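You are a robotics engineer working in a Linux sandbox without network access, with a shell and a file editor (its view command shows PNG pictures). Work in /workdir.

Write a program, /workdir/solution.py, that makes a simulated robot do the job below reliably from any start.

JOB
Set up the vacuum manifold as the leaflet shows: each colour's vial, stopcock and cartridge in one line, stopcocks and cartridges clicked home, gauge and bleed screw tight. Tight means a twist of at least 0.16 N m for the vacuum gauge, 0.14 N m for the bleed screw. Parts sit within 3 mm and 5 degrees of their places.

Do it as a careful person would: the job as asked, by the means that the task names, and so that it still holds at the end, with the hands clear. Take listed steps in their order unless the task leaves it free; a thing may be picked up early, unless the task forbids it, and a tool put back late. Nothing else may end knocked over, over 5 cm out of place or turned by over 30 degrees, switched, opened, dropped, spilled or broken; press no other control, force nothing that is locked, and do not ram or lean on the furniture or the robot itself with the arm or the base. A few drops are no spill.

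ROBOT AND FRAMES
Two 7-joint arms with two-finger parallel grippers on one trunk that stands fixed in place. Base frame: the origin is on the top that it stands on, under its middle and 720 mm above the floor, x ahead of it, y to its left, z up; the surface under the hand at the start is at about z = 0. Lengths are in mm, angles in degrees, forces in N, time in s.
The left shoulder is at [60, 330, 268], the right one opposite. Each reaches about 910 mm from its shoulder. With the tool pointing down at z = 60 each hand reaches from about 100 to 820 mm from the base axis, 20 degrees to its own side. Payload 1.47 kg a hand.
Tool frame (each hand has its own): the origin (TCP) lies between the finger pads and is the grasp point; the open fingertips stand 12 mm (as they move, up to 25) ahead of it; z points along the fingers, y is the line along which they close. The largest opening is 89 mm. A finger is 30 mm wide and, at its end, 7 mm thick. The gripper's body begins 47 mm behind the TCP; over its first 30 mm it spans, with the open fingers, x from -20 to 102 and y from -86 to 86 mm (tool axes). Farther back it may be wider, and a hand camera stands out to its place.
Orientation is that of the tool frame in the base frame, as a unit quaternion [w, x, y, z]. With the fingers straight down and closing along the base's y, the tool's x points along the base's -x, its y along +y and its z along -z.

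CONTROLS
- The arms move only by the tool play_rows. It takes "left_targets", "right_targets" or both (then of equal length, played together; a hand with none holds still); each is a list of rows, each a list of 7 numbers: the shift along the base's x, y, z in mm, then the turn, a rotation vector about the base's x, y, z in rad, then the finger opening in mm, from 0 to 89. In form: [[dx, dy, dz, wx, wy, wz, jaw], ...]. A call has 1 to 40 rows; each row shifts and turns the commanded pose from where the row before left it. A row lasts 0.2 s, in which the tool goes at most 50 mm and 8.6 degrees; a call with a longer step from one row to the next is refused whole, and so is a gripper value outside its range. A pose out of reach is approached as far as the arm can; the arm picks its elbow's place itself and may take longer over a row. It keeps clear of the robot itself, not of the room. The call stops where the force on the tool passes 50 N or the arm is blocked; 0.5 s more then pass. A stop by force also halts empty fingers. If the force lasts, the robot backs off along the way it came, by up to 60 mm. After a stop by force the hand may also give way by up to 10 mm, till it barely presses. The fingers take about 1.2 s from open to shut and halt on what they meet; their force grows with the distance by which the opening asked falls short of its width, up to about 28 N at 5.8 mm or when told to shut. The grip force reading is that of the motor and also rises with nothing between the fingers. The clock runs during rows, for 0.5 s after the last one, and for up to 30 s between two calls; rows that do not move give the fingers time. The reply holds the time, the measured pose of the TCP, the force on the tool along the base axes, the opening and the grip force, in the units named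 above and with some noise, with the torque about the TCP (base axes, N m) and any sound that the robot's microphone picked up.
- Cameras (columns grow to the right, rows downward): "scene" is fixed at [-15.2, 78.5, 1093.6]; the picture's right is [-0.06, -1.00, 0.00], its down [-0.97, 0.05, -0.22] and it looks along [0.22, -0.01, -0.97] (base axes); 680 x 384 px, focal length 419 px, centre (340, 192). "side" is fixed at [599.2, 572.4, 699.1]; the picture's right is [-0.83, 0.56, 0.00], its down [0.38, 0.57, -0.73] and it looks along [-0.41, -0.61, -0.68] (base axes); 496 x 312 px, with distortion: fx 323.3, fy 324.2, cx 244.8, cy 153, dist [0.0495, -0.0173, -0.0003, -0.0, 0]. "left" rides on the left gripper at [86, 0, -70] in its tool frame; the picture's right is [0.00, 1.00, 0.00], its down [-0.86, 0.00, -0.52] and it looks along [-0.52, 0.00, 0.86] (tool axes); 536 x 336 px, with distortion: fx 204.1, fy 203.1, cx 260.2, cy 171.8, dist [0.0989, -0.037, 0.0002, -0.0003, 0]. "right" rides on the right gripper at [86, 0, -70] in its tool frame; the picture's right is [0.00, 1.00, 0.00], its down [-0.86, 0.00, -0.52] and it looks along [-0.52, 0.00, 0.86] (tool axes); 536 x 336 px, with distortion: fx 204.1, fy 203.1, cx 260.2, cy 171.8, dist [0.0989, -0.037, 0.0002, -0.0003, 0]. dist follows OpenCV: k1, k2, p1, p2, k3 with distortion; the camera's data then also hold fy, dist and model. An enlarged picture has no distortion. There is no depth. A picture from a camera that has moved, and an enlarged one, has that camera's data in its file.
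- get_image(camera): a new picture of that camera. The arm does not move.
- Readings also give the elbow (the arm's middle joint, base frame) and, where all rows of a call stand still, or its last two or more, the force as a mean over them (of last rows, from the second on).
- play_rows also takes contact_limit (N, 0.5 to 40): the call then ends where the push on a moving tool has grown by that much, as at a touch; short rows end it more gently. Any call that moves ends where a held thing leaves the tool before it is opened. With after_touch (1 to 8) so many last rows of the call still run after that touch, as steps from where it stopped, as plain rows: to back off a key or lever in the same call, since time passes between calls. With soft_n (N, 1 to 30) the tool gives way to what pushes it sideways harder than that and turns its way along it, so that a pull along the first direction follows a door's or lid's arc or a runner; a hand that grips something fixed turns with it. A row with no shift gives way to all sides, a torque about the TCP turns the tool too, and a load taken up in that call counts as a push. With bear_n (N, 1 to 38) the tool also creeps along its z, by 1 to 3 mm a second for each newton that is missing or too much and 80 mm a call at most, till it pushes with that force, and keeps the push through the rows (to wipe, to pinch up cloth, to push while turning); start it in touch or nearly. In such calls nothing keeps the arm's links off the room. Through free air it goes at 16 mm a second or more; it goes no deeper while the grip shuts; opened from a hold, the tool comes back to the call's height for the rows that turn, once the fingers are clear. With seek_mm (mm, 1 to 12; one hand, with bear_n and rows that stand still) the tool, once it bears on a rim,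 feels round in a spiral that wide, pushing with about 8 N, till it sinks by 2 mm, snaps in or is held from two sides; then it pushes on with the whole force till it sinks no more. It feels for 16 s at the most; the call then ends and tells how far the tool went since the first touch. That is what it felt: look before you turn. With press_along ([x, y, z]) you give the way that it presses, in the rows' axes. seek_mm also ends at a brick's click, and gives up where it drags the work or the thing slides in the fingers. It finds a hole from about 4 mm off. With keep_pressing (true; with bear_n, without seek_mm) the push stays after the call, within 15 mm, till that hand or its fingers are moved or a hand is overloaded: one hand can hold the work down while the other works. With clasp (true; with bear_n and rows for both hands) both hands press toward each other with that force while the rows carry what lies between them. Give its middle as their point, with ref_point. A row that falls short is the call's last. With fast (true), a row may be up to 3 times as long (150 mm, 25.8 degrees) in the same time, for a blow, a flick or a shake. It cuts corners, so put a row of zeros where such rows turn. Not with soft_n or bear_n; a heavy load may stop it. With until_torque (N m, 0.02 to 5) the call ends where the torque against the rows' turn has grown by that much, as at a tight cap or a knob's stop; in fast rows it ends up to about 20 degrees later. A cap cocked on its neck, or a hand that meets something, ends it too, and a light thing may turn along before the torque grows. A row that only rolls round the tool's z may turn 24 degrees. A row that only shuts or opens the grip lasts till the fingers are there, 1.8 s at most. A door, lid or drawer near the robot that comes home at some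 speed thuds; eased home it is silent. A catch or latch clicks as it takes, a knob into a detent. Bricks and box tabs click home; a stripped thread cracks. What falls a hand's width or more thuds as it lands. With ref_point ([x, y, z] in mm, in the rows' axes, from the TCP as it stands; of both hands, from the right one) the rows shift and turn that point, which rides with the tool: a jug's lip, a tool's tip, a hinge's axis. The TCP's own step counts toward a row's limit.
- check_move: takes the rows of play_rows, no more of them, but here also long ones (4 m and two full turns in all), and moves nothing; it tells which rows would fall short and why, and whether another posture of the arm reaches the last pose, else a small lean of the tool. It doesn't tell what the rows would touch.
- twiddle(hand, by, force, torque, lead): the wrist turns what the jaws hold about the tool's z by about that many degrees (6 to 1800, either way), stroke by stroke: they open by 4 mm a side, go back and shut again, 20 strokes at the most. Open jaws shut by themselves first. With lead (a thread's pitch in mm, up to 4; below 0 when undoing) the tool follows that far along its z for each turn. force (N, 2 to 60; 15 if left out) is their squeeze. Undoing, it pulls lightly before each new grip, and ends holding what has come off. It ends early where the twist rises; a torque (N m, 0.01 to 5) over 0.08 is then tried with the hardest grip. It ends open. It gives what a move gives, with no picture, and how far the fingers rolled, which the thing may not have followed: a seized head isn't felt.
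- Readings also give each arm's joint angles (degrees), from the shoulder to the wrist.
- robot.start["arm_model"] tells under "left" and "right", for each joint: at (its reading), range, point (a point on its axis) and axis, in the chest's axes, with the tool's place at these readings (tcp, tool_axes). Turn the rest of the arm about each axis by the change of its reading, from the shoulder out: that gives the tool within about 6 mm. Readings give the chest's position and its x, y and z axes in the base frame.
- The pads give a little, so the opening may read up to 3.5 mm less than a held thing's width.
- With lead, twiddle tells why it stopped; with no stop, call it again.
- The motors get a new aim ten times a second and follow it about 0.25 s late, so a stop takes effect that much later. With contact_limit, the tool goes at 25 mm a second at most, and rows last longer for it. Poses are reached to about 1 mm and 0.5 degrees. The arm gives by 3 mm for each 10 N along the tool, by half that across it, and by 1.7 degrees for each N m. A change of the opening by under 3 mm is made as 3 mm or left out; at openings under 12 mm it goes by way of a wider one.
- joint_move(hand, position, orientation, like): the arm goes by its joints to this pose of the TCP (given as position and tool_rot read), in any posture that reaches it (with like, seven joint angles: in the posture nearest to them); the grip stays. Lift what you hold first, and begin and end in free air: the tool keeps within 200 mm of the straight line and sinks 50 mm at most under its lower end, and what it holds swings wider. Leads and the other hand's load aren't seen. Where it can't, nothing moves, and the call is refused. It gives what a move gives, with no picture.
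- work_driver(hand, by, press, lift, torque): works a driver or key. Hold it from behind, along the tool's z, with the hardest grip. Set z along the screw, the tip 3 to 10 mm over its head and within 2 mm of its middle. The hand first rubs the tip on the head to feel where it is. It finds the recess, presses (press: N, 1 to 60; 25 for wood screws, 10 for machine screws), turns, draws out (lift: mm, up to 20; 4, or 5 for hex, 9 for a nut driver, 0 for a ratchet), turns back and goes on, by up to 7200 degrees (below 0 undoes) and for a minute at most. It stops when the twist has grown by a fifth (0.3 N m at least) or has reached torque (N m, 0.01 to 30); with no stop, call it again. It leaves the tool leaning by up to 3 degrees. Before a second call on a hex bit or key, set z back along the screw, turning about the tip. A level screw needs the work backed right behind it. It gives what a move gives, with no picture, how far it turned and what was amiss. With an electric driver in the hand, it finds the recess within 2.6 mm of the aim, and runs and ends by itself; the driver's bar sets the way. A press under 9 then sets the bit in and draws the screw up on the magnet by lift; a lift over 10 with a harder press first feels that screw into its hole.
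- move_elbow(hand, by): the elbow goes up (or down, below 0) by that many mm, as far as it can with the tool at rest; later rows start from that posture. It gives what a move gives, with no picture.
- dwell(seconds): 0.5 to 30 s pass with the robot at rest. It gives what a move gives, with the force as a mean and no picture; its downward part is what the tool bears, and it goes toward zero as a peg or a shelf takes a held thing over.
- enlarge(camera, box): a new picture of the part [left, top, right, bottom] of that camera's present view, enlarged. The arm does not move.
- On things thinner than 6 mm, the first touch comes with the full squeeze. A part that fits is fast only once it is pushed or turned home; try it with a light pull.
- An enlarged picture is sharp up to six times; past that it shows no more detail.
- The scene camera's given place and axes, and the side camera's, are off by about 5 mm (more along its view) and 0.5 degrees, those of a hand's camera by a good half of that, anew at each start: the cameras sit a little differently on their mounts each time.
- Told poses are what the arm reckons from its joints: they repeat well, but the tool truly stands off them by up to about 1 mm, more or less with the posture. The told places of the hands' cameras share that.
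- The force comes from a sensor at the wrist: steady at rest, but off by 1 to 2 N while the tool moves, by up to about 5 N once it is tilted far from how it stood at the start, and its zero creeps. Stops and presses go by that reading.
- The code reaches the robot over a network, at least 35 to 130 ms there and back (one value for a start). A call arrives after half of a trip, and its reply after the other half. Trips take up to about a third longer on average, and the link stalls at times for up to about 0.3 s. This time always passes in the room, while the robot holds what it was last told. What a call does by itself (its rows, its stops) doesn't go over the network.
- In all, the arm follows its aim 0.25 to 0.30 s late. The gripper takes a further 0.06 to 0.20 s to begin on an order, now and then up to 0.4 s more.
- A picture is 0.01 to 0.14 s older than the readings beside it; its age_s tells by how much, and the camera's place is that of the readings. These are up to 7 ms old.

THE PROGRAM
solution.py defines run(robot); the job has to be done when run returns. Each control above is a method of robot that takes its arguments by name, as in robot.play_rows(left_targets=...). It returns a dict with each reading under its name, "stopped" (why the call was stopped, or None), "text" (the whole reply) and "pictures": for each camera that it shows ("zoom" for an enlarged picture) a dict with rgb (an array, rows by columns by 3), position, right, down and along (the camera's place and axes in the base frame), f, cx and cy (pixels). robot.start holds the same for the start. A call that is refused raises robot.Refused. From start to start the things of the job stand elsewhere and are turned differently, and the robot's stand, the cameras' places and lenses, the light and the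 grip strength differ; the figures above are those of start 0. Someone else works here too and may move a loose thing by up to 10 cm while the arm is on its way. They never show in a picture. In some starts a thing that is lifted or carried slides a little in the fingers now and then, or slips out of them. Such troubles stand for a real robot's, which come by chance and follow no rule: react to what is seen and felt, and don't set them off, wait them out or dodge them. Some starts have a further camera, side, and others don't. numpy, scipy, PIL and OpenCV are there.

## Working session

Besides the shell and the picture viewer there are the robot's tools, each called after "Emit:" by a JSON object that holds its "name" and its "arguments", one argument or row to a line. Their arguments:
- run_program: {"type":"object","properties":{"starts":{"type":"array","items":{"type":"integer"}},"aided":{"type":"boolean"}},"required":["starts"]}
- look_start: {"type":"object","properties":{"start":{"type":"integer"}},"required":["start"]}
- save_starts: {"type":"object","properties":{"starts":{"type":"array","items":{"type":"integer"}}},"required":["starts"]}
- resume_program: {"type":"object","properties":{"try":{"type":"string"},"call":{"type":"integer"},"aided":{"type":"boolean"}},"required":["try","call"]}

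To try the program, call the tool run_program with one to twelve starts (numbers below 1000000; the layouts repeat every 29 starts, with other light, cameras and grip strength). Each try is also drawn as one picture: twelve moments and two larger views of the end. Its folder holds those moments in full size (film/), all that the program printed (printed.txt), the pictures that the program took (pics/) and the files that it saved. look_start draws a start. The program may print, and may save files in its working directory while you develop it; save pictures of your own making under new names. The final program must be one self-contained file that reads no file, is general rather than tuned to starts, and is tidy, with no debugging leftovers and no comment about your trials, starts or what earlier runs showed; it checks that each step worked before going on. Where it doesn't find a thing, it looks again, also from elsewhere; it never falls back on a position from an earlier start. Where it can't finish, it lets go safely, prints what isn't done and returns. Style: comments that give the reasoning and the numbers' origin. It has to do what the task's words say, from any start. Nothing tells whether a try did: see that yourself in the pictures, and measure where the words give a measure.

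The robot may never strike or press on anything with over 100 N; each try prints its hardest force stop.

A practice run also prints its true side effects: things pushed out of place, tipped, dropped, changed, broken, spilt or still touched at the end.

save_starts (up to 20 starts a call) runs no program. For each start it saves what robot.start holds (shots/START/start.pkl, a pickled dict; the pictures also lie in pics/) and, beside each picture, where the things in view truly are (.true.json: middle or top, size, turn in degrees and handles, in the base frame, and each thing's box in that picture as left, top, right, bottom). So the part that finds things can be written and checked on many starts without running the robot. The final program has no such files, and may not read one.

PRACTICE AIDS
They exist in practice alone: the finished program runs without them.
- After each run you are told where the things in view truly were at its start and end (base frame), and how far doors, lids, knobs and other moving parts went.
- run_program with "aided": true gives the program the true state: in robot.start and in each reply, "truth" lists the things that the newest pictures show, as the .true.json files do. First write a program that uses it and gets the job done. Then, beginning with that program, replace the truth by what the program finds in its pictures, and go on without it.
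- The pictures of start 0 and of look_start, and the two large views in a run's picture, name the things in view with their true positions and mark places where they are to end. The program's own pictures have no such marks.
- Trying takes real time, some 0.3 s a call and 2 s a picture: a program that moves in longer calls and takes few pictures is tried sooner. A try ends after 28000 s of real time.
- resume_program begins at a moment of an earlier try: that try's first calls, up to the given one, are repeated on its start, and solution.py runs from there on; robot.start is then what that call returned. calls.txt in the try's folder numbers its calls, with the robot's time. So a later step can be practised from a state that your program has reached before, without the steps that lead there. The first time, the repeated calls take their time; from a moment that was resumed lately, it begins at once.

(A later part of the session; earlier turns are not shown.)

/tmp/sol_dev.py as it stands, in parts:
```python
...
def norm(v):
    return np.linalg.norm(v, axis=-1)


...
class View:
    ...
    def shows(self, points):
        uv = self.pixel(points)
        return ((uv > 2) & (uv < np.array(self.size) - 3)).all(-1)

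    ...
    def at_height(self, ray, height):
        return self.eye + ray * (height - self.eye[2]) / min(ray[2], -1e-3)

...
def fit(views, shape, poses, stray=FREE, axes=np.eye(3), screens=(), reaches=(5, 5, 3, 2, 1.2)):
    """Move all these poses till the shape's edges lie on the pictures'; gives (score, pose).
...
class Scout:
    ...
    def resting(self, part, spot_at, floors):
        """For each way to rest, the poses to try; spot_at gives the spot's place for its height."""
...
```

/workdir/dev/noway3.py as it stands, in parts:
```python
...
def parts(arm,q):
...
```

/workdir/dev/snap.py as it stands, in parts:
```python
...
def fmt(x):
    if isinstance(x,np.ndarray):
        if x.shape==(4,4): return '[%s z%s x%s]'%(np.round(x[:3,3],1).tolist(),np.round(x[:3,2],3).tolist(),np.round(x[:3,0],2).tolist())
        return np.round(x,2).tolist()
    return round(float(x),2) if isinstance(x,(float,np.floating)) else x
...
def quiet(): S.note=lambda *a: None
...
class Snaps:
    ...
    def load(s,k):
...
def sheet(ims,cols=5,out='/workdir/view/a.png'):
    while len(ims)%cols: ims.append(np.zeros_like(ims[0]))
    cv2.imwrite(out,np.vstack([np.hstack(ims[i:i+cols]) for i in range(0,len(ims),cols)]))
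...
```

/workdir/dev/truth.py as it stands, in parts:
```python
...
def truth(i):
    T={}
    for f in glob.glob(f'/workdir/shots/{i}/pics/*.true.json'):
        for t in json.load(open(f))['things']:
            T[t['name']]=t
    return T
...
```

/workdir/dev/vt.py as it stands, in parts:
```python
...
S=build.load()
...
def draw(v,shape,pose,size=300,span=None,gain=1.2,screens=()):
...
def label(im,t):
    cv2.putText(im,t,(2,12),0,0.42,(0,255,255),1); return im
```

```bash
cd /workdir && awk '/^PICK blue stopcock/{p=1} /^CONFIRM blue stop/{if(p)print; p=0} p' runs/018_start60/log.txt | grep -v "joint" | sed 's/; the commanded pose.*//' | cut -c1-280; awk '/^PICK red stopcock/{p=1} /^CONFIRM red stop/{if(p)print; p=0} p' runs/018_start59/log.txt | grep -v "joint" | sed 's/; the commanded pose.*//' | cut -c1-280
```

```text
PICK blue stopcock left lay aside cost 10.51 tool [[395.4, 290.4, 27.9] z[-0.104, -0.004, -0.995] x[0.99, 0.04, -0.1]] w 28.09 42.09 grip [[-10.2, -13.5, 22.6] z[0.497, 0.866, -0.052] x[-0.77, 0.47, 0.43]] pic #435 err [0.9, 0.0, 0.6] tilt 90/90 yaw 31.0
   . 881.5 #436 l play_  [413.2, 335.2, 156.0] F [-0.3, 0.0, -0.2] gap 42.0 
   . 884.4 #439 l play_  [402.5, 290.9, 92.9] F [-0.2, 0.1, 0.2] gap 42.0 
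@103 track
track blue stopcock 0.83 [[382.6, 303.0, 6.5] z[0.524, -0.852, 0.0] x[-0.8, -0.49, -0.34]] moved 0.4 pic #440 err [1.0, -0.4, 0.6] tilt 90/90 yaw 31.0
   . 885.4 #441 l play_  [401.1, 290.1, 82.2] F [0.0, 0.4, -0.1] gap 42.0 
   . 889.6 #442 l play_ {'contact_limit': 4} [394.5, 290.7, 27.9] F [0.0, -0.1, 0.0] gap 42.0 
   . 891.0 #443 l play_  [395.2, 289.7, 27.9] F [0.3, -0.2, 0.0] gap 27.6 
   . 893.4 #444 l play_  [396.4, 290.6, 139.4] F [0.0, 0.2, -0.4] gap 27.6 
@104 staging took 0.3
ASIDE blue stopcock left [[303.7, -240.6, 27.9] z[0.105, 0.0, -0.995] x[-0.99, 0.0, -0.1]]
   . 899.7 #448 l play_  [303.6, -240.5, 87.6] F [-0.3, 0.4, 0.3] gap 27.6 
   . 904.4 #449 l play_ {'contact_limit': 3} [304.4, -241.4, 27.5] F [-0.4, -0.1, 0.8] gap 27.6 ["stopped in row 20 (left hand): the force on the tool changed by as much as was asked
   . 905.6 #450 l play_  [304.4, -241.4, 27.4] F [-0.2, 0.1, 0.3] gap 41.6 
   . 907.1 #451 l play_  [303.9, -240.9, 83.5] F [-0.2, 0.0, 0.1] gap 41.6 
@105 locate
  fit_at blue stopcock 0.83 [[317.0, -253.9, 4.9] z[-0.515, 0.857, -0.028] x[0.74, 0.43, -0.52]] 0.6 [[317.3, -254.3, 6.5] z[-0.495, 0.869, -0.0] x[0.82, 0.47, -0.34]]
  fit_at blue cartridge 0 [[334.0, -230.6, 52.6] z[-0.446, -0.157, -0.881] x[0.57, -0.81, -0.14]] 0.15 [[308.2, -237.6, 73.0] z[-0.0, -0.0, -1.0] x[0.99, -0.16, -0.0]]
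locate blue stopcock 0.83 [[317.3, -254.3, 6.5] z[-0.495, 0.869, -0.0] x[0.82, 0.47, -0.34]] rivals [0.15] pic #459 err [0.4, 0.3, 0.6] tilt 90/90 yaw -149.0
@106 picking took 0.3
PICK blue stopcock right pass cost 2.16 tool [[320.6, -255.0, 28.1] z[-0.052, 0.091, -0.995] x[-0.49, 0.86, 0.1]] w 18.1 32.1 grip [[-0.0, -2.6, 21.8] z[0.995, 0.0, 0.105] x[-0.04, 0.94, 0.34]] pic #459 err [0.4, 0.3, 0.6] tilt 90/90 yaw -149.0
   . 921.4 #460 r play_  [375.6, -133.7, 170.0] F [0.0, -0.7, -0.3] gap 32.3 
   . 929.1 #464 r play_  [323.7, -260.3, 93.5] F [0.0, -0.9, 0.0] gap 32.3 
@107 track
track blue stopcock 0.9 [[317.3, -253.4, 6.5] z[-0.513, 0.858, -0.0] x[0.81, 0.48, -0.34]] moved 0.77 pic #465 err [0.1, 1.0, 0.6] tilt 90/90 yaw -149.0
   . 930.0 #466 r play_  [323.6, -259.6, 82.8] F [-0.3, -0.7, -0.1] gap 32.3 
   . 934.2 #467 r play_ {'contact_limit': 4} [320.3, -253.2, 28.4] F [-0.1, -0.5, -0.2] gap 32.3 
   . 935.7 #468 r play_  [320.9, -253.5, 29.4] F [-0.9, -1.0, 2.9] gap 13.2 
   . 937.1 #469 r play_  [320.7, -253.5, 83.9] F [-0.3, -1.1, -1.0] gap 12.7 
@108 seating took 0.0
@109 meeting took 0.1
PASS blue stopcock right [[327.8, -27.9, 176.9] z[-0.0, 0.743, -0.67] x[-0.01, 0.67, 0.74]] cost 0.26 grip [[0.0, 0.0, 43.5] z[0.0, 0.0, -1.0] x[1.0, -0.0, 0.0]]
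   . 939.2 #470 l play_  [230.1, 710.3, 399.7] F [-0.3, 0.1, 0.2] gap 26.5 
@110 fit_grip
fit_grip blue stopcock 2 0.77 tip,top moved [[0.43, 0.91, -1.23], [0.31, 0.82, -0.24]] grip [[-0.0, 0.6, 21.8] z[0.991, 0.003, 0.137] x[-0.07, 0.86, 0.5]] pic #476 err [0.3, 1.5, 1.4] tilt 50/51 yaw 134.0
   . 949.5 #478 l play_  [328.6, 40.0, 207.1] F [-0.5, -0.1, 0.7] gap 26.5 
@111 fit_grip
fit_grip blue stopcock 3 0.69 tip,top moved [[-0.36, 0.12, 0.26], [-0.33, 0.03, 0.04]] grip [[-0.4, 0.8, 22.0] z[0.992, -0.0, 0.13] x[-0.06, 0.87, 0.49]] pic #479 err [0.5, 0.4, 1.0] tilt 49/51 yaw 134.0
   . 950.7 #481 l play_  [328.0, 39.4, 206.2] F [-0.4, 0.5, 0.3] gap 26.5 
   . 953.3 #482 l play_ {'contact_limit': 4} [328.0, 20.5, 190.5] F [-0.2, 0.4, 0.1] gap 26.5 
   . 954.5 #483 l play_  [327.8, 20.7, 190.2] F [-0.9, 1.3, 0.0] gap 12.7 
   . 955.8 #484 r play_  [327.7, -28.5, 177.0] F [0.2, -0.8, -0.1] gap 26.7 
   . 958.0 #485 r play_  [327.9, -87.6, 230.1] F [0.3, -0.9, 0.0] gap 26.7 
@112 seating took 0.0
SET blue stopcock left [[324.4, 148.5, 147.5] z[0.001, -0.0, -1.0] x[-1.0, 0.0, -0.0]] cost 0.0
   . 968.8 #491 l play_  [324.4, 148.7, 174.7] F [-0.3, 0.3, 0.5] gap 12.7 
@113 track
track manifold lid 0.65 [[329.3, 210.4, 86.0] z[-0.0, 0.0, 1.0] x[-0.0, -1.0, 0.0]] moved 1.26 pic #492 err [-0.7, 0.4, -0.0] tilt 0/0 yaw -90.0
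@114 fit_grip
fit_grip blue stopcock 1 0.68 tip,top moved [[0.41, 0.66, 0.68], [1.46, 0.55, 0.7]] grip [[0.8, 0.7, 44.2] z[0.037, -0.004, -0.999] x[1.0, -0.01, 0.04]] pic #493 err [-1.5, 0.2, 0.6] tilt 2/1 yaw -88.0
   . 970.1 #494 l play_  [325.4, 146.4, 175.0] F [0.0, 0.2, 0.0] gap 12.7 
   . 972.4 #495 l play_ {'contact_limit': 4} [325.9, 147.7, 158.8] F [0.1, 0.1, 0.2] gap 12.7 
   . 973.2 #496 l play_  [326.0, 147.6, 159.0] F [-0.1, 0.1, 0.4] gap 12.7 
   . 975.9 #497 l play_ {'bear_n': 5, 'soft_n': 2} [326.4, 147.0, 154.6] F [-1.1, 0.0, 4.4] gap 12.7 
  light stopcock [0.64, -0.1, 6.48]
   . 984.6 #498 l play_ {'bear_n': 9, 'seek_mm': 4} [325.9, 149.0, 149.1] F [0.2, -1.0, 1.1] gap 12.7 ['the left tool went since the first touch: [-0.4, 2.6, -0.2]', 'stopped in row 10 (left hand): it sank and bears again, or is held from two sides
  seek stopcock [0.41, 1.28, 0.97]
   . 987.2 #499 l play_ {'bear_n': 22, 'soft_n': 2} [326.5, 148.3, 146.1] F [-1.4, 2.6, 21.3] gap 12.7 ['heard: snap']
  firm stopcock [1.18, 0.76, -2.04]
   . 988.0 #500 l play_  [326.3, 148.6, 146.1] F [2.0, -2.9, 9.8] gap 12.7 
   . 988.8 #501 l play_  [326.2, 148.4, 146.3] F [3.2, -4.6, 5.5] gap 12.7 
   . 989.7 #502 l play_  [325.8, 148.3, 146.3] F [2.6, -3.3, 4.6] gap 12.7 
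   . 991.3 #503 l play_  [325.8, 148.2, 146.2] F [-0.2, 0.3, 0.4] gap 26.7 
   . 992.5 #504 l play_  [323.2, 149.7, 171.4] F [0.1, 0.2, 0.2] gap 26.7 
@115 track
track blue stopcock 0.66 [[322.2, 148.0, 104.0] z[-0.0, -0.0, 1.0] x[-1.0, -0.09, -0.0]] moved 1.04 pic #505 err [-1.3, 0.7, 0.2] tilt 0/0 yaw -78.0
CONFIRM blue stopcock True
PICK red stopcock right pass cost 2.31 tool [[183.3, 100.0, 26.7] z[-0.0, -0.0, -1.0] x[-0.88, -0.48, -0.0]] w 18.1 32.1 grip [[-0.0, -2.6, 20.2] z[1.0, 0.0, -0.0] x[0.0, 0.94, 0.34]] pic #268 err [-0.1, 0.0, 0.6] tilt 90/90 yaw -61.0
   . 624.5 #269 r play_  [229.8, -710.0, 399.7] F [0.1, 0.0, -0.6] gap 32.5 
   . 638.3 #276 r play_  [183.1, 99.8, 91.6] F [0.0, 0.2, -0.5] gap 32.5 
@61 track
track red stopcock 0.89 [[183.8, 97.7, 6.5] z[-0.873, -0.487, 0.0] x[-0.46, 0.82, -0.34]] moved 0.66 pic #277 err [-0.8, -0.1, 0.6] tilt 90/90 yaw -61.0
   . 639.2 #278 r play_  [182.6, 99.1, 81.7] F [0.3, 0.4, -0.6] gap 32.5 
   . 643.5 #279 r play_ {'contact_limit': 4} [182.5, 101.3, 27.6] F [0.2, 0.0, -0.5] gap 32.5 
   . 644.9 #280 r play_  [182.8, 102.0, 30.3] F [-0.6, -1.8, 5.6] gap 13.3 
   . 646.3 #281 r play_  [183.0, 101.2, 83.7] F [0.2, 0.3, 0.1] gap 13.3 
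@62 seating took 0.0
@63 meeting took 0.1
PASS red stopcock right [[327.8, -28.4, 176.5] z[-0.0, 0.707, -0.708] x[-0.0, 0.71, 0.71]] cost 0.02 grip [[0.0, -2.6, 43.5] z[0.0, 0.0, -1.0] x[0.0, 1.0, 0.0]]
   . 647.4 #282 l play_  [229.6, 710.0, 400.0] F [0.3, -0.1, 0.5] gap 32.0 
@64 fit_grip
fit_grip red stopcock 2 0.68 tip,top moved [[-0.48, 0.44, -0.75], [-0.49, 0.23, -1.32]] grip [[0.8, 0.2, 23.0] z[1.0, -0.005, -0.023] x[0.01, 0.93, 0.36]] pic #287 err [0.2, -0.1, 0.9] tilt 44/45 yaw 139.0
   . 655.0 #289 l play_  [329.3, 36.9, 209.0] F [0.4, 0.1, 0.5] gap 32.0 
@65 fit_grip
fit_grip red stopcock 3 0.67 tip,top moved [[0.05, -0.01, -0.32], [0.06, 0.16, -0.08]] grip [[0.9, 0.2, 22.7] z[1.0, 0.001, -0.014] x[0.0, 0.93, 0.38]] pic #290 err [0.5, -0.0, 1.0] tilt 44/45 yaw 139.0
   . 656.2 #292 l play_  [330.5, 36.6, 208.5] F [0.3, 0.4, 0.5] gap 32.0 
   . 658.9 #293 l play_ {'contact_limit': 4} [330.8, 19.7, 191.3] F [0.1, 0.2, 0.9] gap 32.0 
   . 660.1 #294 l play_  [330.9, 19.8, 191.2] F [-0.2, 0.2, 0.7] gap 18.0 
   . 661.3 #295 r play_  [327.8, -28.3, 176.1] F [0.4, 0.2, -0.5] gap 26.9 
   . 662.7 #296 r play_  [327.8, -85.1, 233.0] F [0.4, 0.2, -0.8] gap 26.9 
@66 seating took 0.0
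SET red stopcock left [[322.4, 272.9, 147.9] z[0.0, 0.001, -1.0] x[-0.0, -1.0, -0.0]] cost 0.0
   . 674.9 #302 l play_  [322.6, 273.0, 174.6] F [0.1, 0.1, 0.7] gap 18.0 
@67 track
track manifold lid 0.56 [[329.2, 210.8, 86.0] z[0.0, -0.0, 1.0] x[0.0, -1.0, -0.0]] moved 2.06 pic #303 err [-0.8, -0.2, 0.0] tilt 0/0 yaw -90.0
@68 fit_grip
fit_grip red stopcock 1 0.76 tip,top moved [[-0.17, 0.25, 0.23], [0.66, 0.29, 0.24]] grip [[0.1, -2.2, 44.1] z[0.028, 0.001, -1.0] x[0.0, 1.0, 0.0]] pic #304 err [-0.7, 0.5, 0.7] tilt 2/1 yaw -74.0
   . 676.4 #305 l play_  [320.7, 274.7, 175.5] F [0.4, 0.2, 0.6] gap 18.0 
   . 678.6 #306 l play_ {'contact_limit': 4} [320.9, 275.3, 159.1] F [0.5, 0.1, 0.6] gap 18.0 
   . 679.4 #307 l play_  [321.0, 275.3, 159.3] F [0.5, 0.2, 0.6] gap 18.0 
   . 682.1 #308 l play_ {'bear_n': 5, 'soft_n': 2} [321.7, 274.9, 149.7] F [-1.7, 0.0, 5.2] gap 18.0 
  light stopcock [0.66, -0.35, 1.58]
   . 684.7 #309 l play_ {'bear_n': 22, 'soft_n': 2} [322.0, 273.9, 146.2] F [-1.3, -1.6, 19.5] gap 18.0 ['heard: snap']
  firm stopcock [1.08, -1.49, -1.91]
   . 685.5 #310 l play_  [321.0, 274.2, 146.2] F [2.7, 0.2, 11.0] gap 18.0 
   . 686.3 #311 l play_  [320.7, 274.2, 146.2] F [4.8, -0.1, 6.5] gap 18.0 
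   . 687.1 #312 l play_  [320.7, 274.2, 146.2] F [5.9, -2.4, 2.2] gap 18.0 
   . 688.8 #313 l play_  [320.7, 274.3, 146.1] F [0.2, -0.1, 0.6] gap 32.0 
   . 689.8 #314 l play_  [317.7, 274.9, 171.9] F [0.0, 0.4, 0.8] gap 32.0 
@69 track
track red stopcock 0.53 [[323.0, 273.1, 104.0] z[-0.0, -0.0, 1.0] x[-1.0, 0.0, -0.0]] moved 0.67 pic #315 err [-0.6, 0.1, 0.2] tilt 0/0 yaw -73.0
CONFIRM red stopcock True
```

```bash
cd /workdir && python dev/snap.py 018_start60:114,115 018_start59:68,69 018_start67:105,106 018_start64:68 >/dev/null
```

```text
(no output)
```

View /workdir/view/a.png

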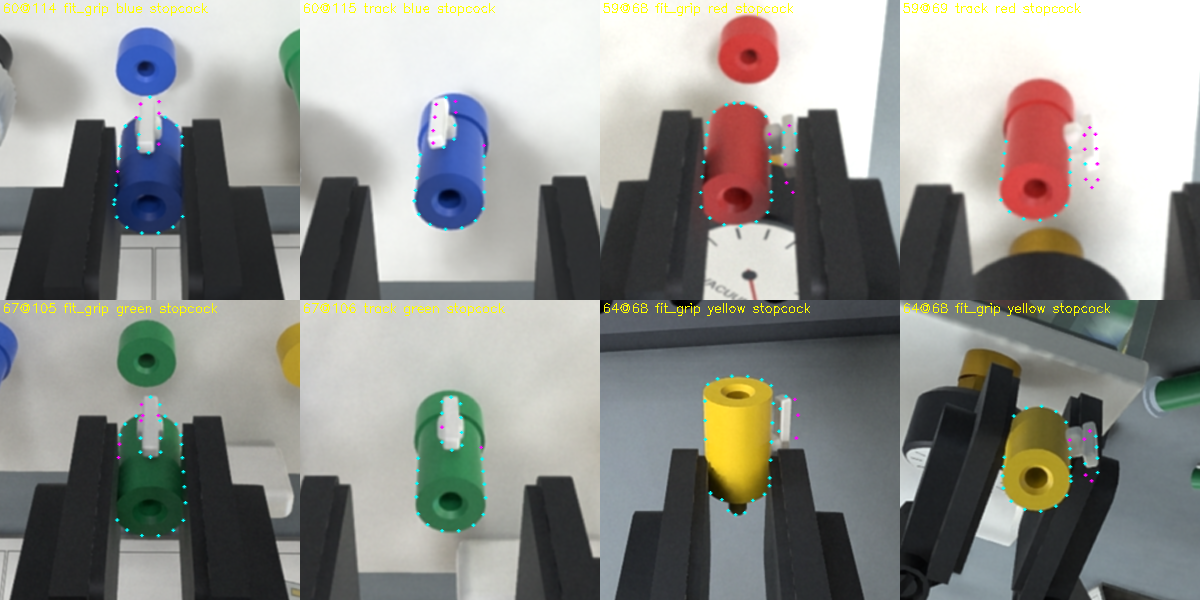

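```bash
cd /workdir && sed -n 328,402p runs/018_start58/log.txt | grep -v "joint" | sed 's/; the commanded pose.*//' | cut -c1-280; echo; sed -n 385,425p runs/018_start60/log.txt | grep -v "joint" | sed 's/; the commanded pose.*//' | cut -c1-280; echo;  sed -n 632,660p runs/018_start62/log.txt | grep -v "joint" | sed 's/; the commanded pose.*//' | cut -c1-280
```

```text
@52 locate
  fit_at bleed screw 0.84 [[40.0, -175.0, -1.9] z[-0.032, -0.027, 0.999] x[0.99, 0.15, 0.04]] 0.69 [[39.5, -175.1, -0.0] z[-0.0, -0.0, 1.0] x[1.0, -0.06, 0.0]]
  fit_at bleed screw 0.42 [[66.9, -169.4, 13.7] z[0.386, 0.762, 0.521] x[-0.91, 0.39, 0.11]] 0.45 [[76.5, -173.3, 3.0] z[0.061, 0.889, 0.454] x[-1.0, 0.07, -0.0]]
  fit_at bleed screw 0.85 [[40.2, -174.9, -1.9] z[-0.039, -0.029, 0.999] x[1.0, -0.08, 0.04]] 0.69 [[39.5, -175.1, -0.0] z[-0.0, -0.0, 1.0] x[1.0, -0.07, 0.0]]
  fit_at bleed screw 0.45 [[46.5, -84.5, 3.9] z[0.332, -0.307, 0.892] x[0.82, 0.57, -0.11]] 0.42 [[31.3, -80.9, 12.0] z[0.888, -0.46, -0.0] x[0.46, 0.89, 0.0]]
  fit_at vacuum gauge 0.11 [[53.2, -155.5, 7.9] z[-0.318, -0.49, 0.812] x[0.88, -0.47, 0.06]] 0.09 [[44.8, -168.0, 0.0] z[-0.0, -0.0, 1.0] x[0.98, -0.18, 0.0]]
locate bleed screw 0.85 [[39.5, -175.1, -0.0] z[-0.0, -0.0, 1.0] x[1.0, -0.07, 0.0]] rivals [0.11] pic #242 err [0.5, -0.1, -0.1] tilt 0/0 yaw -120.0
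@53 picking took 19.1
PICK bleed screw right set in cost 2.41 tool [[39.5, -175.1, 43.5] z[0.0, 0.0, -1.0] x[-0.95, 0.33, -0.0]] w 23.56 37.56 grip [[-0.0, -0.0, 43.5] z[0.0, 0.0, -1.0] x[-0.97, 0.26, -0.0]] pic #242 err [0.5, -0.1, -0.1] tilt 0/0 yaw -120.0
   . 461.4 #243 r play_  [104.8, -67.0, 179.4] F [-0.4, 0.1, 0.0] gap 38.1 
   . 469.4 #247 r play_  [147.2, -128.6, 168.8] F [-0.2, 0.2, 0.3] gap 38.1 
   . 472.1 #250 r play_  [39.9, -174.9, 107.8] F [-0.3, 0.0, -0.1] gap 38.1 
   . 472.9 #252 r play_  [39.6, -174.9, 108.9] F [-0.1, 0.3, 0.0] gap 38.1 
@54 track
track bleed screw 0.83 [[38.8, -175.5, -0.0] z[-0.0, -0.0, 1.0] x[1.0, -0.07, 0.0]] moved 0.75 pic #253 err [-0.2, -0.5, -0.1] tilt 0/0 yaw -120.0
   . 473.8 #254 r play_  [38.6, -175.9, 97.7] F [-0.4, 0.0, 0.2] gap 38.1 
   . 478.0 #255 r play_ {'contact_limit': 4} [38.6, -175.8, 43.8] F [-0.2, 0.1, 0.2] gap 38.1 
   . 479.3 #256 r play_  [38.5, -175.8, 43.8] F [-0.2, 0.0, 0.1] gap 0.0 
   . 480.7 #257 r play_  [38.5, -175.8, 43.8] F [-0.1, 0.0, 0.1] gap 38.1 
SETBACK the fingers didn't get the bleed screw right
   . 481.9 #258 r play_  [38.3, -175.3, 86.0] F [-0.1, 0.1, -0.1] gap 38.1 
@55 locate
  fit_at bleed screw 0 [[78.9, -230.9, -6.7] z[-0.135, 0.496, 0.858] x[-0.72, -0.65, 0.26]] 0.47 [[78.2, -240.2, 3.0] z[-0.075, 0.888, 0.454] x[-1.0, -0.08, 0.0]]
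  fit_at bleed screw 0 [[29.5, -79.2, -9.0] z[0.705, -0.423, 0.57] x[0.34, 0.91, 0.25]] 0.42 [[47.1, -89.1, 30.0] z[-0.0, 0.0, -1.0] x[1.0, 0.0, -0.0]]
  fit_at bleed screw 0 [[70.7, -215.8, 24.7] z[0.163, -0.536, -0.828] x[0.78, 0.59, -0.23]] 0.5 [[87.2, -245.7, 3.0] z[-0.508, 0.732, 0.454] x[-0.82, -0.57, -0.0]]
  fit_at bleed screw 0 [[102.6, -148.5, -11.9] z[0.453, -0.216, 0.865] x[0.26, 0.96, 0.11]] 0.35 [[126.5, -130.9, 12.0] z[-0.476, -0.879, -0.0] x[0.88, -0.48, 0.0]]
locate bleed screw 0.5 [[87.2, -245.7, 3.0] z[-0.508, 0.732, 0.454] x[-0.82, -0.57, -0.0]] rivals [] pic #265 err [2.6, -5.8, -3.2] tilt 63/90 yaw -146.0
locate bleed screw 0.47 [[78.2, -240.2, 3.0] z[-0.075, 0.888, 0.454] x[-1.0, -0.08, 0.0]] rivals [] pic #265 err [0.1, 2.1, -3.2] tilt 63/90 yaw -146.0
locate bleed screw 0.42 [[47.1, -89.1, 30.0] z[-0.0, 0.0, -1.0] x[1.0, 0.0, -0.0]] rivals [] pic #265 err [-29.9, 139.9, 2.1] tilt 180/90 yaw -146.0
locate bleed screw 0.35 [[126.5, -130.9, 12.0] z[-0.476, -0.879, -0.0] x[0.88, -0.48, 0.0]] rivals [] pic #265 err [42.4, 84.9, -1.0] tilt 90/90 yaw -146.0
@56 find_leads
leads bleed screw [(0.58, [46.0, -91.0, 10.0]), (0.16, [336.0, 170.0, 10.0]), (0.08, [241.0, 83.0, 10.0])]
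leads vacuum gauge [(0.35, [314.0, 301.0, 19.0]), (0.19, [282.0, 265.0, 18.0])]
@57 locate
  fit_at bleed screw 0.54 [[59.0, -97.0, 1.9] z[-0.101, 0.017, 0.995] x[0.99, 0.04, 0.1]] 0.39 [[56.8, -96.8, -0.0] z[-0.0, 0.0, 1.0] x[1.0, -0.07, 0.0]]
  fit_at bleed screw 0.45 [[84.0, -166.9, -0.5] z[0.24, 0.37, 0.897] x[-0.82, 0.58, -0.02]] 0.45 [[113.6, -157.5, 3.0] z[-0.889, 0.052, 0.454] x[-0.06, -1.0, 0.0]]
  fit_at bleed screw 0.44 [[63.5, -100.6, 36.8] z[-0.717, 0.487, -0.499] x[-0.54, -0.84, -0.04]] 0.42 [[45.2, -88.2, 30.0] z[-0.0, 0.0, -1.0] x[0.98, -0.19, -0.0]]
  fit_at bleed screw 0.46 [[101.2, -174.9, 23.8] z[-0.385, 0.923, 0.002] x[-0.92, -0.38, -0.03]] 0.47 [[111.2, -163.2, 3.0] z[-0.767, 0.453, 0.454] x[-0.51, -0.86, 0.0]]
  fit_at vacuum gauge 0 [[71.8, -105.9, -9.8] z[-0.518, 0.325, 0.791] x[-0.52, -0.86, 0.01]] 0.07 [[30.4, -113.2, 20.0] z[0.838, 0.545, -0.0] x[-0.55, 0.84, -0.0]]
locate bleed screw 0.54 [[56.8, -96.8, -0.0] z[-0.0, 0.0, 1.0] x[1.0, -0.07, 0.0]] rivals [0.07] pic #271 err [-20.2, 132.2, 1.9] tilt 0/90 yaw -146.0
@58 locate
  fit_at blue stopcock 0.27 [[102.3, -155.3, 24.4] z[-0.734, -0.105, -0.671] x[0.56, 0.47, -0.68]] 0.18 [[104.5, -150.0, 6.5] z[-0.894, -0.448, -0.0] x[-0.42, 0.84, -0.34]]
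  fit_at blue stopcock 0.82 [[34.2, -102.5, 5.3] z[0.619, 0.782, -0.072] x[0.76, -0.62, -0.18]] 0.66 [[34.3, -102.8, 6.5] z[0.632, 0.775, -0.0] x[0.73, -0.59, -0.34]]
  fit_at blue cartridge 0 [[30.9, -83.2, -36.1] z[0.323, -0.212, 0.922] x[0.54, 0.84, 0.01]] 0.14 [[45.1, -90.5, 73.0] z[-0.0, -0.0, -1.0] x[1.0, 0.09, -0.0]]
locate blue stopcock 0.82 [[34.3, -102.8, 6.5] z[0.632, 0.775, -0.0] x[0.73, -0.59, -0.34]] rivals [0.14] pic #271 err [0.1, -0.3, -0.4] tilt 90/90 yaw 142.0
@59 locate
  fit_at blue cartridge 0.85 [[141.3, -144.6, 5.6] z[-0.966, -0.256, 0.047] x[0.24, -0.95, -0.18]] 0.72 [[141.3, -144.0, 7.2] z[-0.963, -0.265, 0.047] x[0.27, -0.96, 0.0]]
  fit_at blue cartridge 0 [[30.9, -83.2, -36.1] z[0.323, -0.212, 0.922] x[0.54, 0.84, 0.01]] 0.14 [[45.1, -90.5, 73.0] z[-0.0, -0.0, -1.0] x[1.0, 0.09, -0.0]]
  fit_at blue stopcock 0.27 [[102.3, -155.3, 24.4] z[-0.734, -0.105, -0.671] x[0.56, 0.47, -0.68]] 0.18 [[104.5, -150.0, 6.5] z[-0.894, -0.448, -0.0] x[-0.42, 0.84, -0.34]]
locate blue cartridge 0.85 [[141.3, -144.0, 7.2] z[-0.963, -0.265, 0.047] x[0.27, -0.96, 0.0]] rivals [0.27] pic #271 err [-0.1, 0.2, -0.1] tilt 87/87 yaw 15.0
@60 picking took 0.7
PICK bleed screw left set in cost 0.32 tool [[56.8, -96.8, 43.5] z[-0.0, -0.0, -1.0] x[0.65, -0.76, -0.0]] w 23.6 37.6 grip [[0.0, 0.0, 43.5] z[-0.0, -0.0, -1.0] x[0.71, -0.71, -0.0]] pic #271 err [-20.2, 132.2, 1.9] tilt 0/90 yaw -146.0
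   . 507.6 #272 l play_  [230.0, 710.4, 400.0] F [0.2, -0.2, 0.1] gap 37.5 
   . 518.8 #278 l play_  [57.2, -97.7, 108.2] F [0.2, -0.4, 0.0] gap 37.5 
@61 track
track bleed screw 0.39 [[51.6, -97.2, -0.0] z[-0.0, -0.0, 1.0] x[1.0, -0.07, 0.0]] moved 5.24 pic #279 err [-25.4, 131.8, 1.9] tilt 0/90 yaw -146.0
SETBACK the bleed screw isn't where it was

@63 locate
  fit_at red stopcock 0.87 [[324.6, -217.1, 5.5] z[0.983, -0.181, 0.016] x[-0.17, -0.96, -0.21]] 0.82 [[324.5, -217.3, 6.5] z[0.985, -0.173, -0.0] x[-0.16, -0.93, -0.34]]
  fit_at red cartridge 0 [[339.3, -218.1, -38.5] z[0.013, -0.058, 0.998] x[0.99, -0.11, -0.02]] 0.14 [[341.3, -221.0, 73.0] z[-0.0, -0.0, -1.0] x[0.98, 0.22, -0.0]]
locate red stopcock 0.87 [[324.5, -217.3, 6.5] z[0.985, -0.173, -0.0] x[-0.16, -0.93, -0.34]] rivals [0.14] pic #270 err [0.1, 0.8, -0.4] tilt 90/90 yaw 80.0
@64 picking took 0.3
PICK red stopcock right pass cost 2.11 tool [[324.1, -219.9, 26.7] z[0.0, -0.0, -1.0] x[0.98, -0.17, -0.0]] w 18.1 32.1 grip [[0.0, -2.6, 20.2] z[1.0, 0.0, 0.0] x[-0.0, 0.94, 0.34]] pic #270 err [0.1, 0.8, -0.4] tilt 90/90 yaw 80.0
   . 629.7 #271 r play_  [274.8, -114.5, 169.6] F [-0.2, -1.2, -0.6] gap 31.6 
   . 635.9 #275 r play_  [323.6, -219.7, 91.9] F [-0.2, -1.1, -0.6] gap 31.6 
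@65 track
track red stopcock 0.88 [[325.4, -217.7, 6.5] z[0.984, -0.177, 0.0] x[-0.17, -0.92, -0.34]] moved 0.97 pic #276 err [0.9, 0.3, -0.4] tilt 90/90 yaw 80.0
   . 636.8 #277 r play_  [325.1, -220.5, 81.8] F [-0.1, -1.2, -0.8] gap 31.6 
   . 641.1 #278 r play_ {'contact_limit': 4} [324.9, -220.2, 25.4] F [-0.1, -1.0, -0.7] gap 31.6 
   . 642.5 #279 r play_  [324.8, -220.3, 25.3] F [0.0, -1.2, -0.7] gap 0.0 
   . 643.9 #280 r play_  [324.8, -220.3, 25.2] F [-0.1, -1.2, -0.6] gap 32.1 
SETBACK the fingers didn't get the red stopcock right
   . 645.4 #281 r play_  [324.6, -220.3, 81.8] F [-0.2, -1.0, -0.7] gap 32.1 
@66 locate
  fit_at red stopcock 0.74 [[260.8, -174.0, 4.6] z[0.971, -0.235, 0.031] x[-0.23, -0.97, -0.12]] 0.66 [[261.5, -174.3, 6.5] z[0.971, -0.238, -0.0] x[-0.22, -0.91, -0.34]]
  fit_at red cartridge 0 [[269.7, -158.7, -39.4] z[0.135, -0.409, 0.902] x[0.98, -0.1, -0.19]] 0.14 [[276.5, -178.0, 73.0] z[-0.0, 0.0, -1.0] x[1.0, -0.03, -0.0]]
locate red stopcock 0.74 [[261.5, -174.3, 6.5] z[0.971, -0.238, -0.0] x[-0.22, -0.91, -0.34]] rivals [0.14] pic #285 err [1.7, -0.0, -0.4] tilt 90/90 yaw 77.0
@67 track
track fittings holder 0.19 [[321.3, -44.8, -0.0] z[-0.0, 0.0, 1.0] x[1.0, -0.0, 0.0]] moved 1.71 pic #285
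@68 picking took 0.5
PICK red stopcock right pass cost 2.19 tool [[263.1, -177.3, 28.1] z[-0.102, 0.025, -0.995] x[0.97, -0.24, -0.1]] w 18.1 32.1 grip [[0.0, -2.6, 21.8] z[0.995, 0.0, -0.105] x[0.04, 0.94, 0.34]] pic #285 err [1.7, -0.0, -0.4] tilt 90/90 yaw 77.0
   . 652.2 #286 r play_  [383.6, -247.7, 155.6] F [0.0, -1.2, -0.7] gap 32.1 
   . 654.3 #289 r play_  [269.7, -178.5, 92.6] F [0.1, -1.0, -0.6] gap 32.1 
@69 track
track red stopcock 0.86 [[261.5, -174.4, 6.5] z[0.973, -0.23, 0.0] x[-0.22, -0.91, -0.34]] moved 0.06 pic #290 err [1.7, -0.1, -0.4] tilt 90/90 yaw 77.0
   . 655.2 #291 r play_  [268.2, -179.1, 82.6] F [-0.1, -1.1, -0.6] gap 32.1 
   . 659.4 #292 r play_ {'contact_limit': 4} [263.9, -176.9, 28.3] F [0.2, -1.0, -0.5] gap 32.1 
   . 660.9 #293 r play_  [263.9, -176.9, 28.3] F [0.0, -0.8, -0.5] gap 18.1 
   . 662.3 #294 r play_  [263.2, -177.0, 84.1] F [0.2, -0.9, -0.7] gap 18.1 
@70 seating took 0.0
@71 meeting took 0.1

   . 966.3 #464 r play_  [109.1, -221.3, 92.7] F [0.7, -1.1, 0.6] gap 31.7 
@108 track
track red stopcock 0.87 [[102.1, -235.0, 6.5] z[0.333, 0.943, 0.0] x[0.89, -0.31, -0.34]] moved 0.96 pic #465 err [0.2, 2.6, -0.4] tilt 90/90 yaw 161.0
   . 967.3 #466 r play_  [108.9, -223.8, 83.8] F [0.5, -0.9, 0.7] gap 31.7 
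   . 971.6 #467 r play_ {'contact_limit': 4} [105.0, -234.2, 29.3] F [0.5, -0.8, 0.8] gap 31.7 
   . 972.9 #468 r play_  [105.0, -234.2, 29.2] F [0.5, -0.8, 0.9] gap 17.9 
   . 976.0 #469 r play_  [105.4, -232.2, 156.0] F [0.4, -1.1, 0.6] gap 17.9 ["right hand out of reach, approached as far as the arm can: row 10 (row 10: the arm would meet the robot's body; short by 13.0 mm and 0.0 degrees)"]
@109 seating took 0.0
@110 meeting took 0.1
PASS red stopcock right [[330.1, -226.2, 175.1] z[-0.0, 0.63, -0.777] x[-0.0, 0.78, 0.63]] cost 1.13 grip [[0.0, -2.6, 47.5] z[0.0, 0.0, -1.0] x[0.0, 1.0, 0.0]]
   . 977.8 #470 l play_  [230.3, 710.4, 399.5] F [0.0, 0.0, -0.8] gap 32.5 
   . 981.9 #473 r play_  [361.2, -72.7, 258.2] F [-0.9, 0.1, 0.6] gap 17.9 
   . 986.7 #476 r play_  [329.9, -226.1, 174.8] F [-0.3, 0.7, 0.8] gap 17.9 
@111 fit_grip
fit_grip red stopcock 2 0.53 tip,top moved [[0.69, 0.04, 0.32], [0.63, 0.12, 0.04]] grip [[3.8, -2.5, 22.9] z[0.976, 0.007, -0.218] x[0.06, 0.95, 0.31]] pic #480 err [-0.1, 2.1, 2.1] tilt 38/39 yaw 110.0
   . 994.5 #482 l play_  [330.5, -162.8, 216.4] F [-0.4, -0.6, 0.1] gap 32.5 
@112 fit_grip
fit_grip red stopcock 3 0.61 tip,top moved [[-5.34, -0.86, -0.44], [-5.29, -0.88, -0.23]] grip [[-1.6, -3.4, 22.4] z[0.978, 0.006, -0.21] x[0.06, 0.95, 0.29]] pic #483 err [-1.0, -2.3, -0.9] tilt 39/39 yaw 110.0
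   . 995.6 #484 l play_  [330.3, -162.4, 216.2] F [0.1, -0.6, 0.3] gap 32.5 
   . 997.0 #485 l play_  [330.0, -109.8, 280.8] F [-0.4, -0.6, -0.3] gap 32.5 
SETBACK the other hand can't get at the red stopcock
   . 997.9 #486 r play_  [329.9, -225.6, 174.8] F [-0.3, 0.6, 0.7] gap 17.9 
@113 seating took 0.0
@114 meeting took 0.0
```

```bash
cd /workdir && python - <<'EOF'
import sys
sys.path.insert(0,'/workdir/dev')
from snap import *
R=Snaps('018_start58'); ims=[]
for k in (52,55,57):
    f,a,kw=R.load(k); print(R.truth.get('bleed screw'))
    for v in a[1]: ims.append(label(cv2.resize(np.clip(v.rgb,0,255).astype(np.uint8)[...,::-1],(536,336)),str(k)))
sheet(ims,2)
EOF
```

```text
{'name': 'bleed screw', 'centre': [39.0, -175.0, 15.0], 'size': [25.0, 25.0, 30.0], 'yaw': -120.0, 'tilt': 0, 'foot_top_z': [0.0, 30.0]}
{'name': 'bleed screw', 'centre': [77.0, -229.0, 13.0], 'size': [25.0, 25.0, 30.0], 'yaw': -146.0, 'tilt': 90, 'foot_top_z': [-3.0, 29.0]}
{'name': 'bleed screw', 'centre': [77.0, -229.0, 13.0], 'size': [25.0, 25.0, 30.0], 'yaw': -146.0, 'tilt': 90, 'foot_top_z': [-3.0, 29.0]}
```

View /workdir/view/a.png

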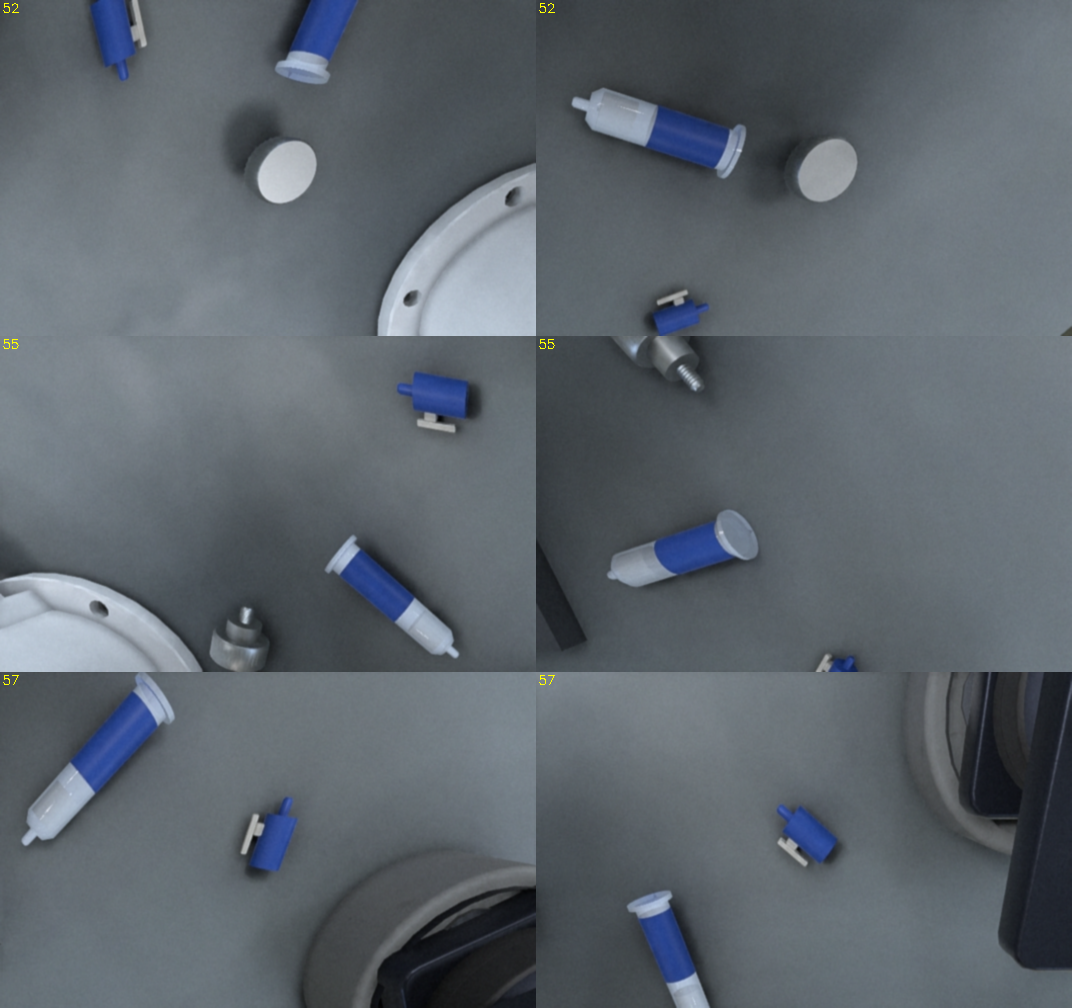

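```bash
cd /workdir && cat runs/018_start58/printed.txt | head -20; python - <<'EOF'
import sys
sys.path.insert(0,'/workdir/dev')
from snap import *
quiet()
R=Snaps('018_start58'); ims=[]
b=R.job.scout.parts[-1]
for k,sn in enumerate(R.snaps):
    if k<55 or sn['name'] not in('locate','find_leads','find_line'): continue
    f,a,kw=R.load(k)
    c=np.array([77,-229,13.])
    vs=[v for v in a[1] if v.shows(c+np.array([[20,20,0],[-20,-20,0],[20,-20,0],[-20,20,0]])).all()]
    for v in vs:
        poses=sum(R.job.scout.resting(b,lambda h: np.r_[c[:2]+(4,-6),h],[0]),[])
        sc,p=S.fit([v],b.shape,poses,S.LEVEL)
        rays=R.job.scout.rays(b,v)
        print(k,sn['name'],'%.2f'%sc,fmt(p),'f %.0f'%v.f,'rays near',sorted(round(float(S.norm(v.at_height(r,13)-c))) for r in rays)[:3])
        if len(ims)<12: ims.append(label(draw(v,b.shape,p,300,span=70),'%d %.2f'%(k,sc)))
sheet(ims,4)
EOF
```

```text
the vacuum gauge doesn't come tight
the fingers didn't get the bleed screw right
the bleed screw isn't where it was
the manifold lid can't be found
the manifold lid can't be found
the left arm was stopped on its way: stopped (left hand): the held thing left the tool; the commanded pose is now the measured one
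the bleed screw isn't where it was
the fingers didn't get the vacuum gauge right
the bleed screw isn't where it was
the bleed screw isn't where it was
dev stop
68 find_line 0.57 [[104.8, -220.3, 12.0] z[-0.812, -0.584, -0.0] x[0.58, -0.81, -0.0]] f 520 rays near [261, 301, 309]
69 find_line 0.57 [[77.0, -217.3, 3.0] z[0.322, -0.831, 0.454] x[0.93, 0.36, -0.0]] f 520 rays near [32, 84, 119]
69 find_line 0.48 [[95.6, -255.0, 12.0] z[-0.631, 0.776, 0.0] x[-0.78, -0.63, 0.0]] f 520 rays near [6, 26, 309]
70 find_line 0.17 [[103.7, -248.9, 3.0] z[-0.72, 0.525, 0.454] x[-0.59, -0.81, 0.0]] f 520 rays near [140, 157, 217]
70 find_line 0.51 [[63.4, -245.6, 3.0] z[0.7, 0.551, 0.454] x[-0.62, 0.79, 0.0]] f 520 rays near [4, 104, 255]
74 find_line 0.57 [[81.0, -236.2, 30.0] z[0.0, 0.0, -1.0] x[0.99, 0.1, 0.0]] f 520 rays near [9, 302, 303]
75 find_line 0.54 [[101.3, -249.6, 12.0] z[-0.837, 0.546, -0.0] x[-0.55, -0.84, 0.0]] f 520 rays near [31, 139, 174]
75 find_line 0.47 [[81.3, -235.7, 30.0] z[-0.0, -0.0, -1.0] x[1.0, 0.02, -0.0]] f 520 rays near [6, 26, 311]
76 find_line 0.00 [[81.0, -235.0, 0.0] z[0.0, 0.0, 1.0] x[1.0, 0.0, 0.0]] f 520 rays near [140, 152, 247]
76 find_line 0.50 [[102.4, -221.0, 12.0] z[-0.872, -0.49, 0.0] x[0.49, -0.87, -0.0]] f 520 rays near [4, 106, 297]
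79 find_leads 0.67 [[67.9, -215.6, 12.0] z[0.548, -0.837, 0.0] x[0.84, 0.55, 0.0]] f 219 rays near [4, 10, 145]
```

View /workdir/view/a.png

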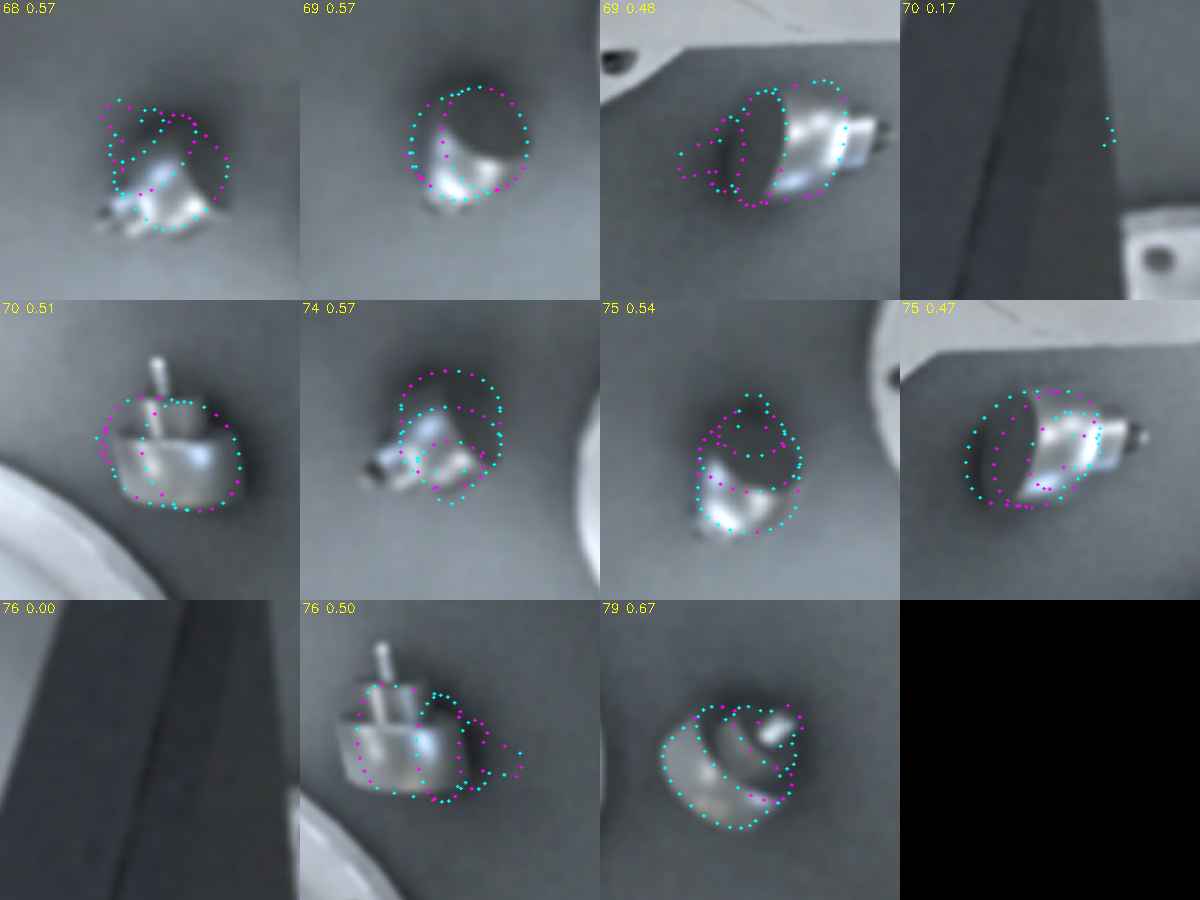

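```bash
cd /workdir && python dev/snap.py 018_start62:111,112 018_start60:110 | cut -c1-250; grep -h "^calib" runs/018_start62/log.txt | cut -c1-400
```

```text
fit_grip red stopcock 2 0.53 tip,top moved [[0.69, 0.04, 0.32], [0.63, 0.12, 0.04]] grip [[3.8, -2.5, 22.9] z[0.976, 0.007, -0.218] x[0.06, 0.95, 0.31]] pic #480 err [-0.1, 2.1, 2.1] tilt 38/39 yaw 110.0
fit_grip red stopcock 3 0.61 tip,top moved [[-5.34, -0.86, -0.44], [-5.29, -0.88, -0.23]] grip [[-1.6, -3.4, 22.4] z[0.978, 0.006, -0.21] x[0.06, 0.95, 0.29]] pic #483 err [-1.0, -2.3, -0.9] tilt 39/39 yaw 110.0
fit_grip blue stopcock 2 0.77 tip,top moved [[0.43, 0.91, -1.23], [0.31, 0.82, -0.24]] grip [[-0.0, 0.6, 21.8] z[0.991, 0.003, 0.137] x[-0.07, 0.86, 0.5]] pic #476 err [0.3, 1.5, 1.4] tilt 50/51 yaw 134.0
calib [0.49, -1.85, 2.94] [-0.02, 0.27, -0.15] [-0.81, -1.78, 6.79] [-0.03, -0.21, -0.09] [[329.7, 10.2, 0.0] z[-0.0, 0.0, 1.0] x[0.0, -1.0, 0.0]] [0.13, -0.56, 0.2, 0.3, 0.37, 0.04, -0.16, -0.69, 0.24, 0.12, 0.37, 0.17, -0.08, -0.32, -0.16, -0.16, -0.19, 0.11, -0.07, 0.03, -0.07, -0.24, -0.47, -0.25, 0.25, 0.53, -0.14, -0.08, 0.44, 0.06, -0.12, 0.17, -0.12, 0.11, 0.31, 0.11]
```

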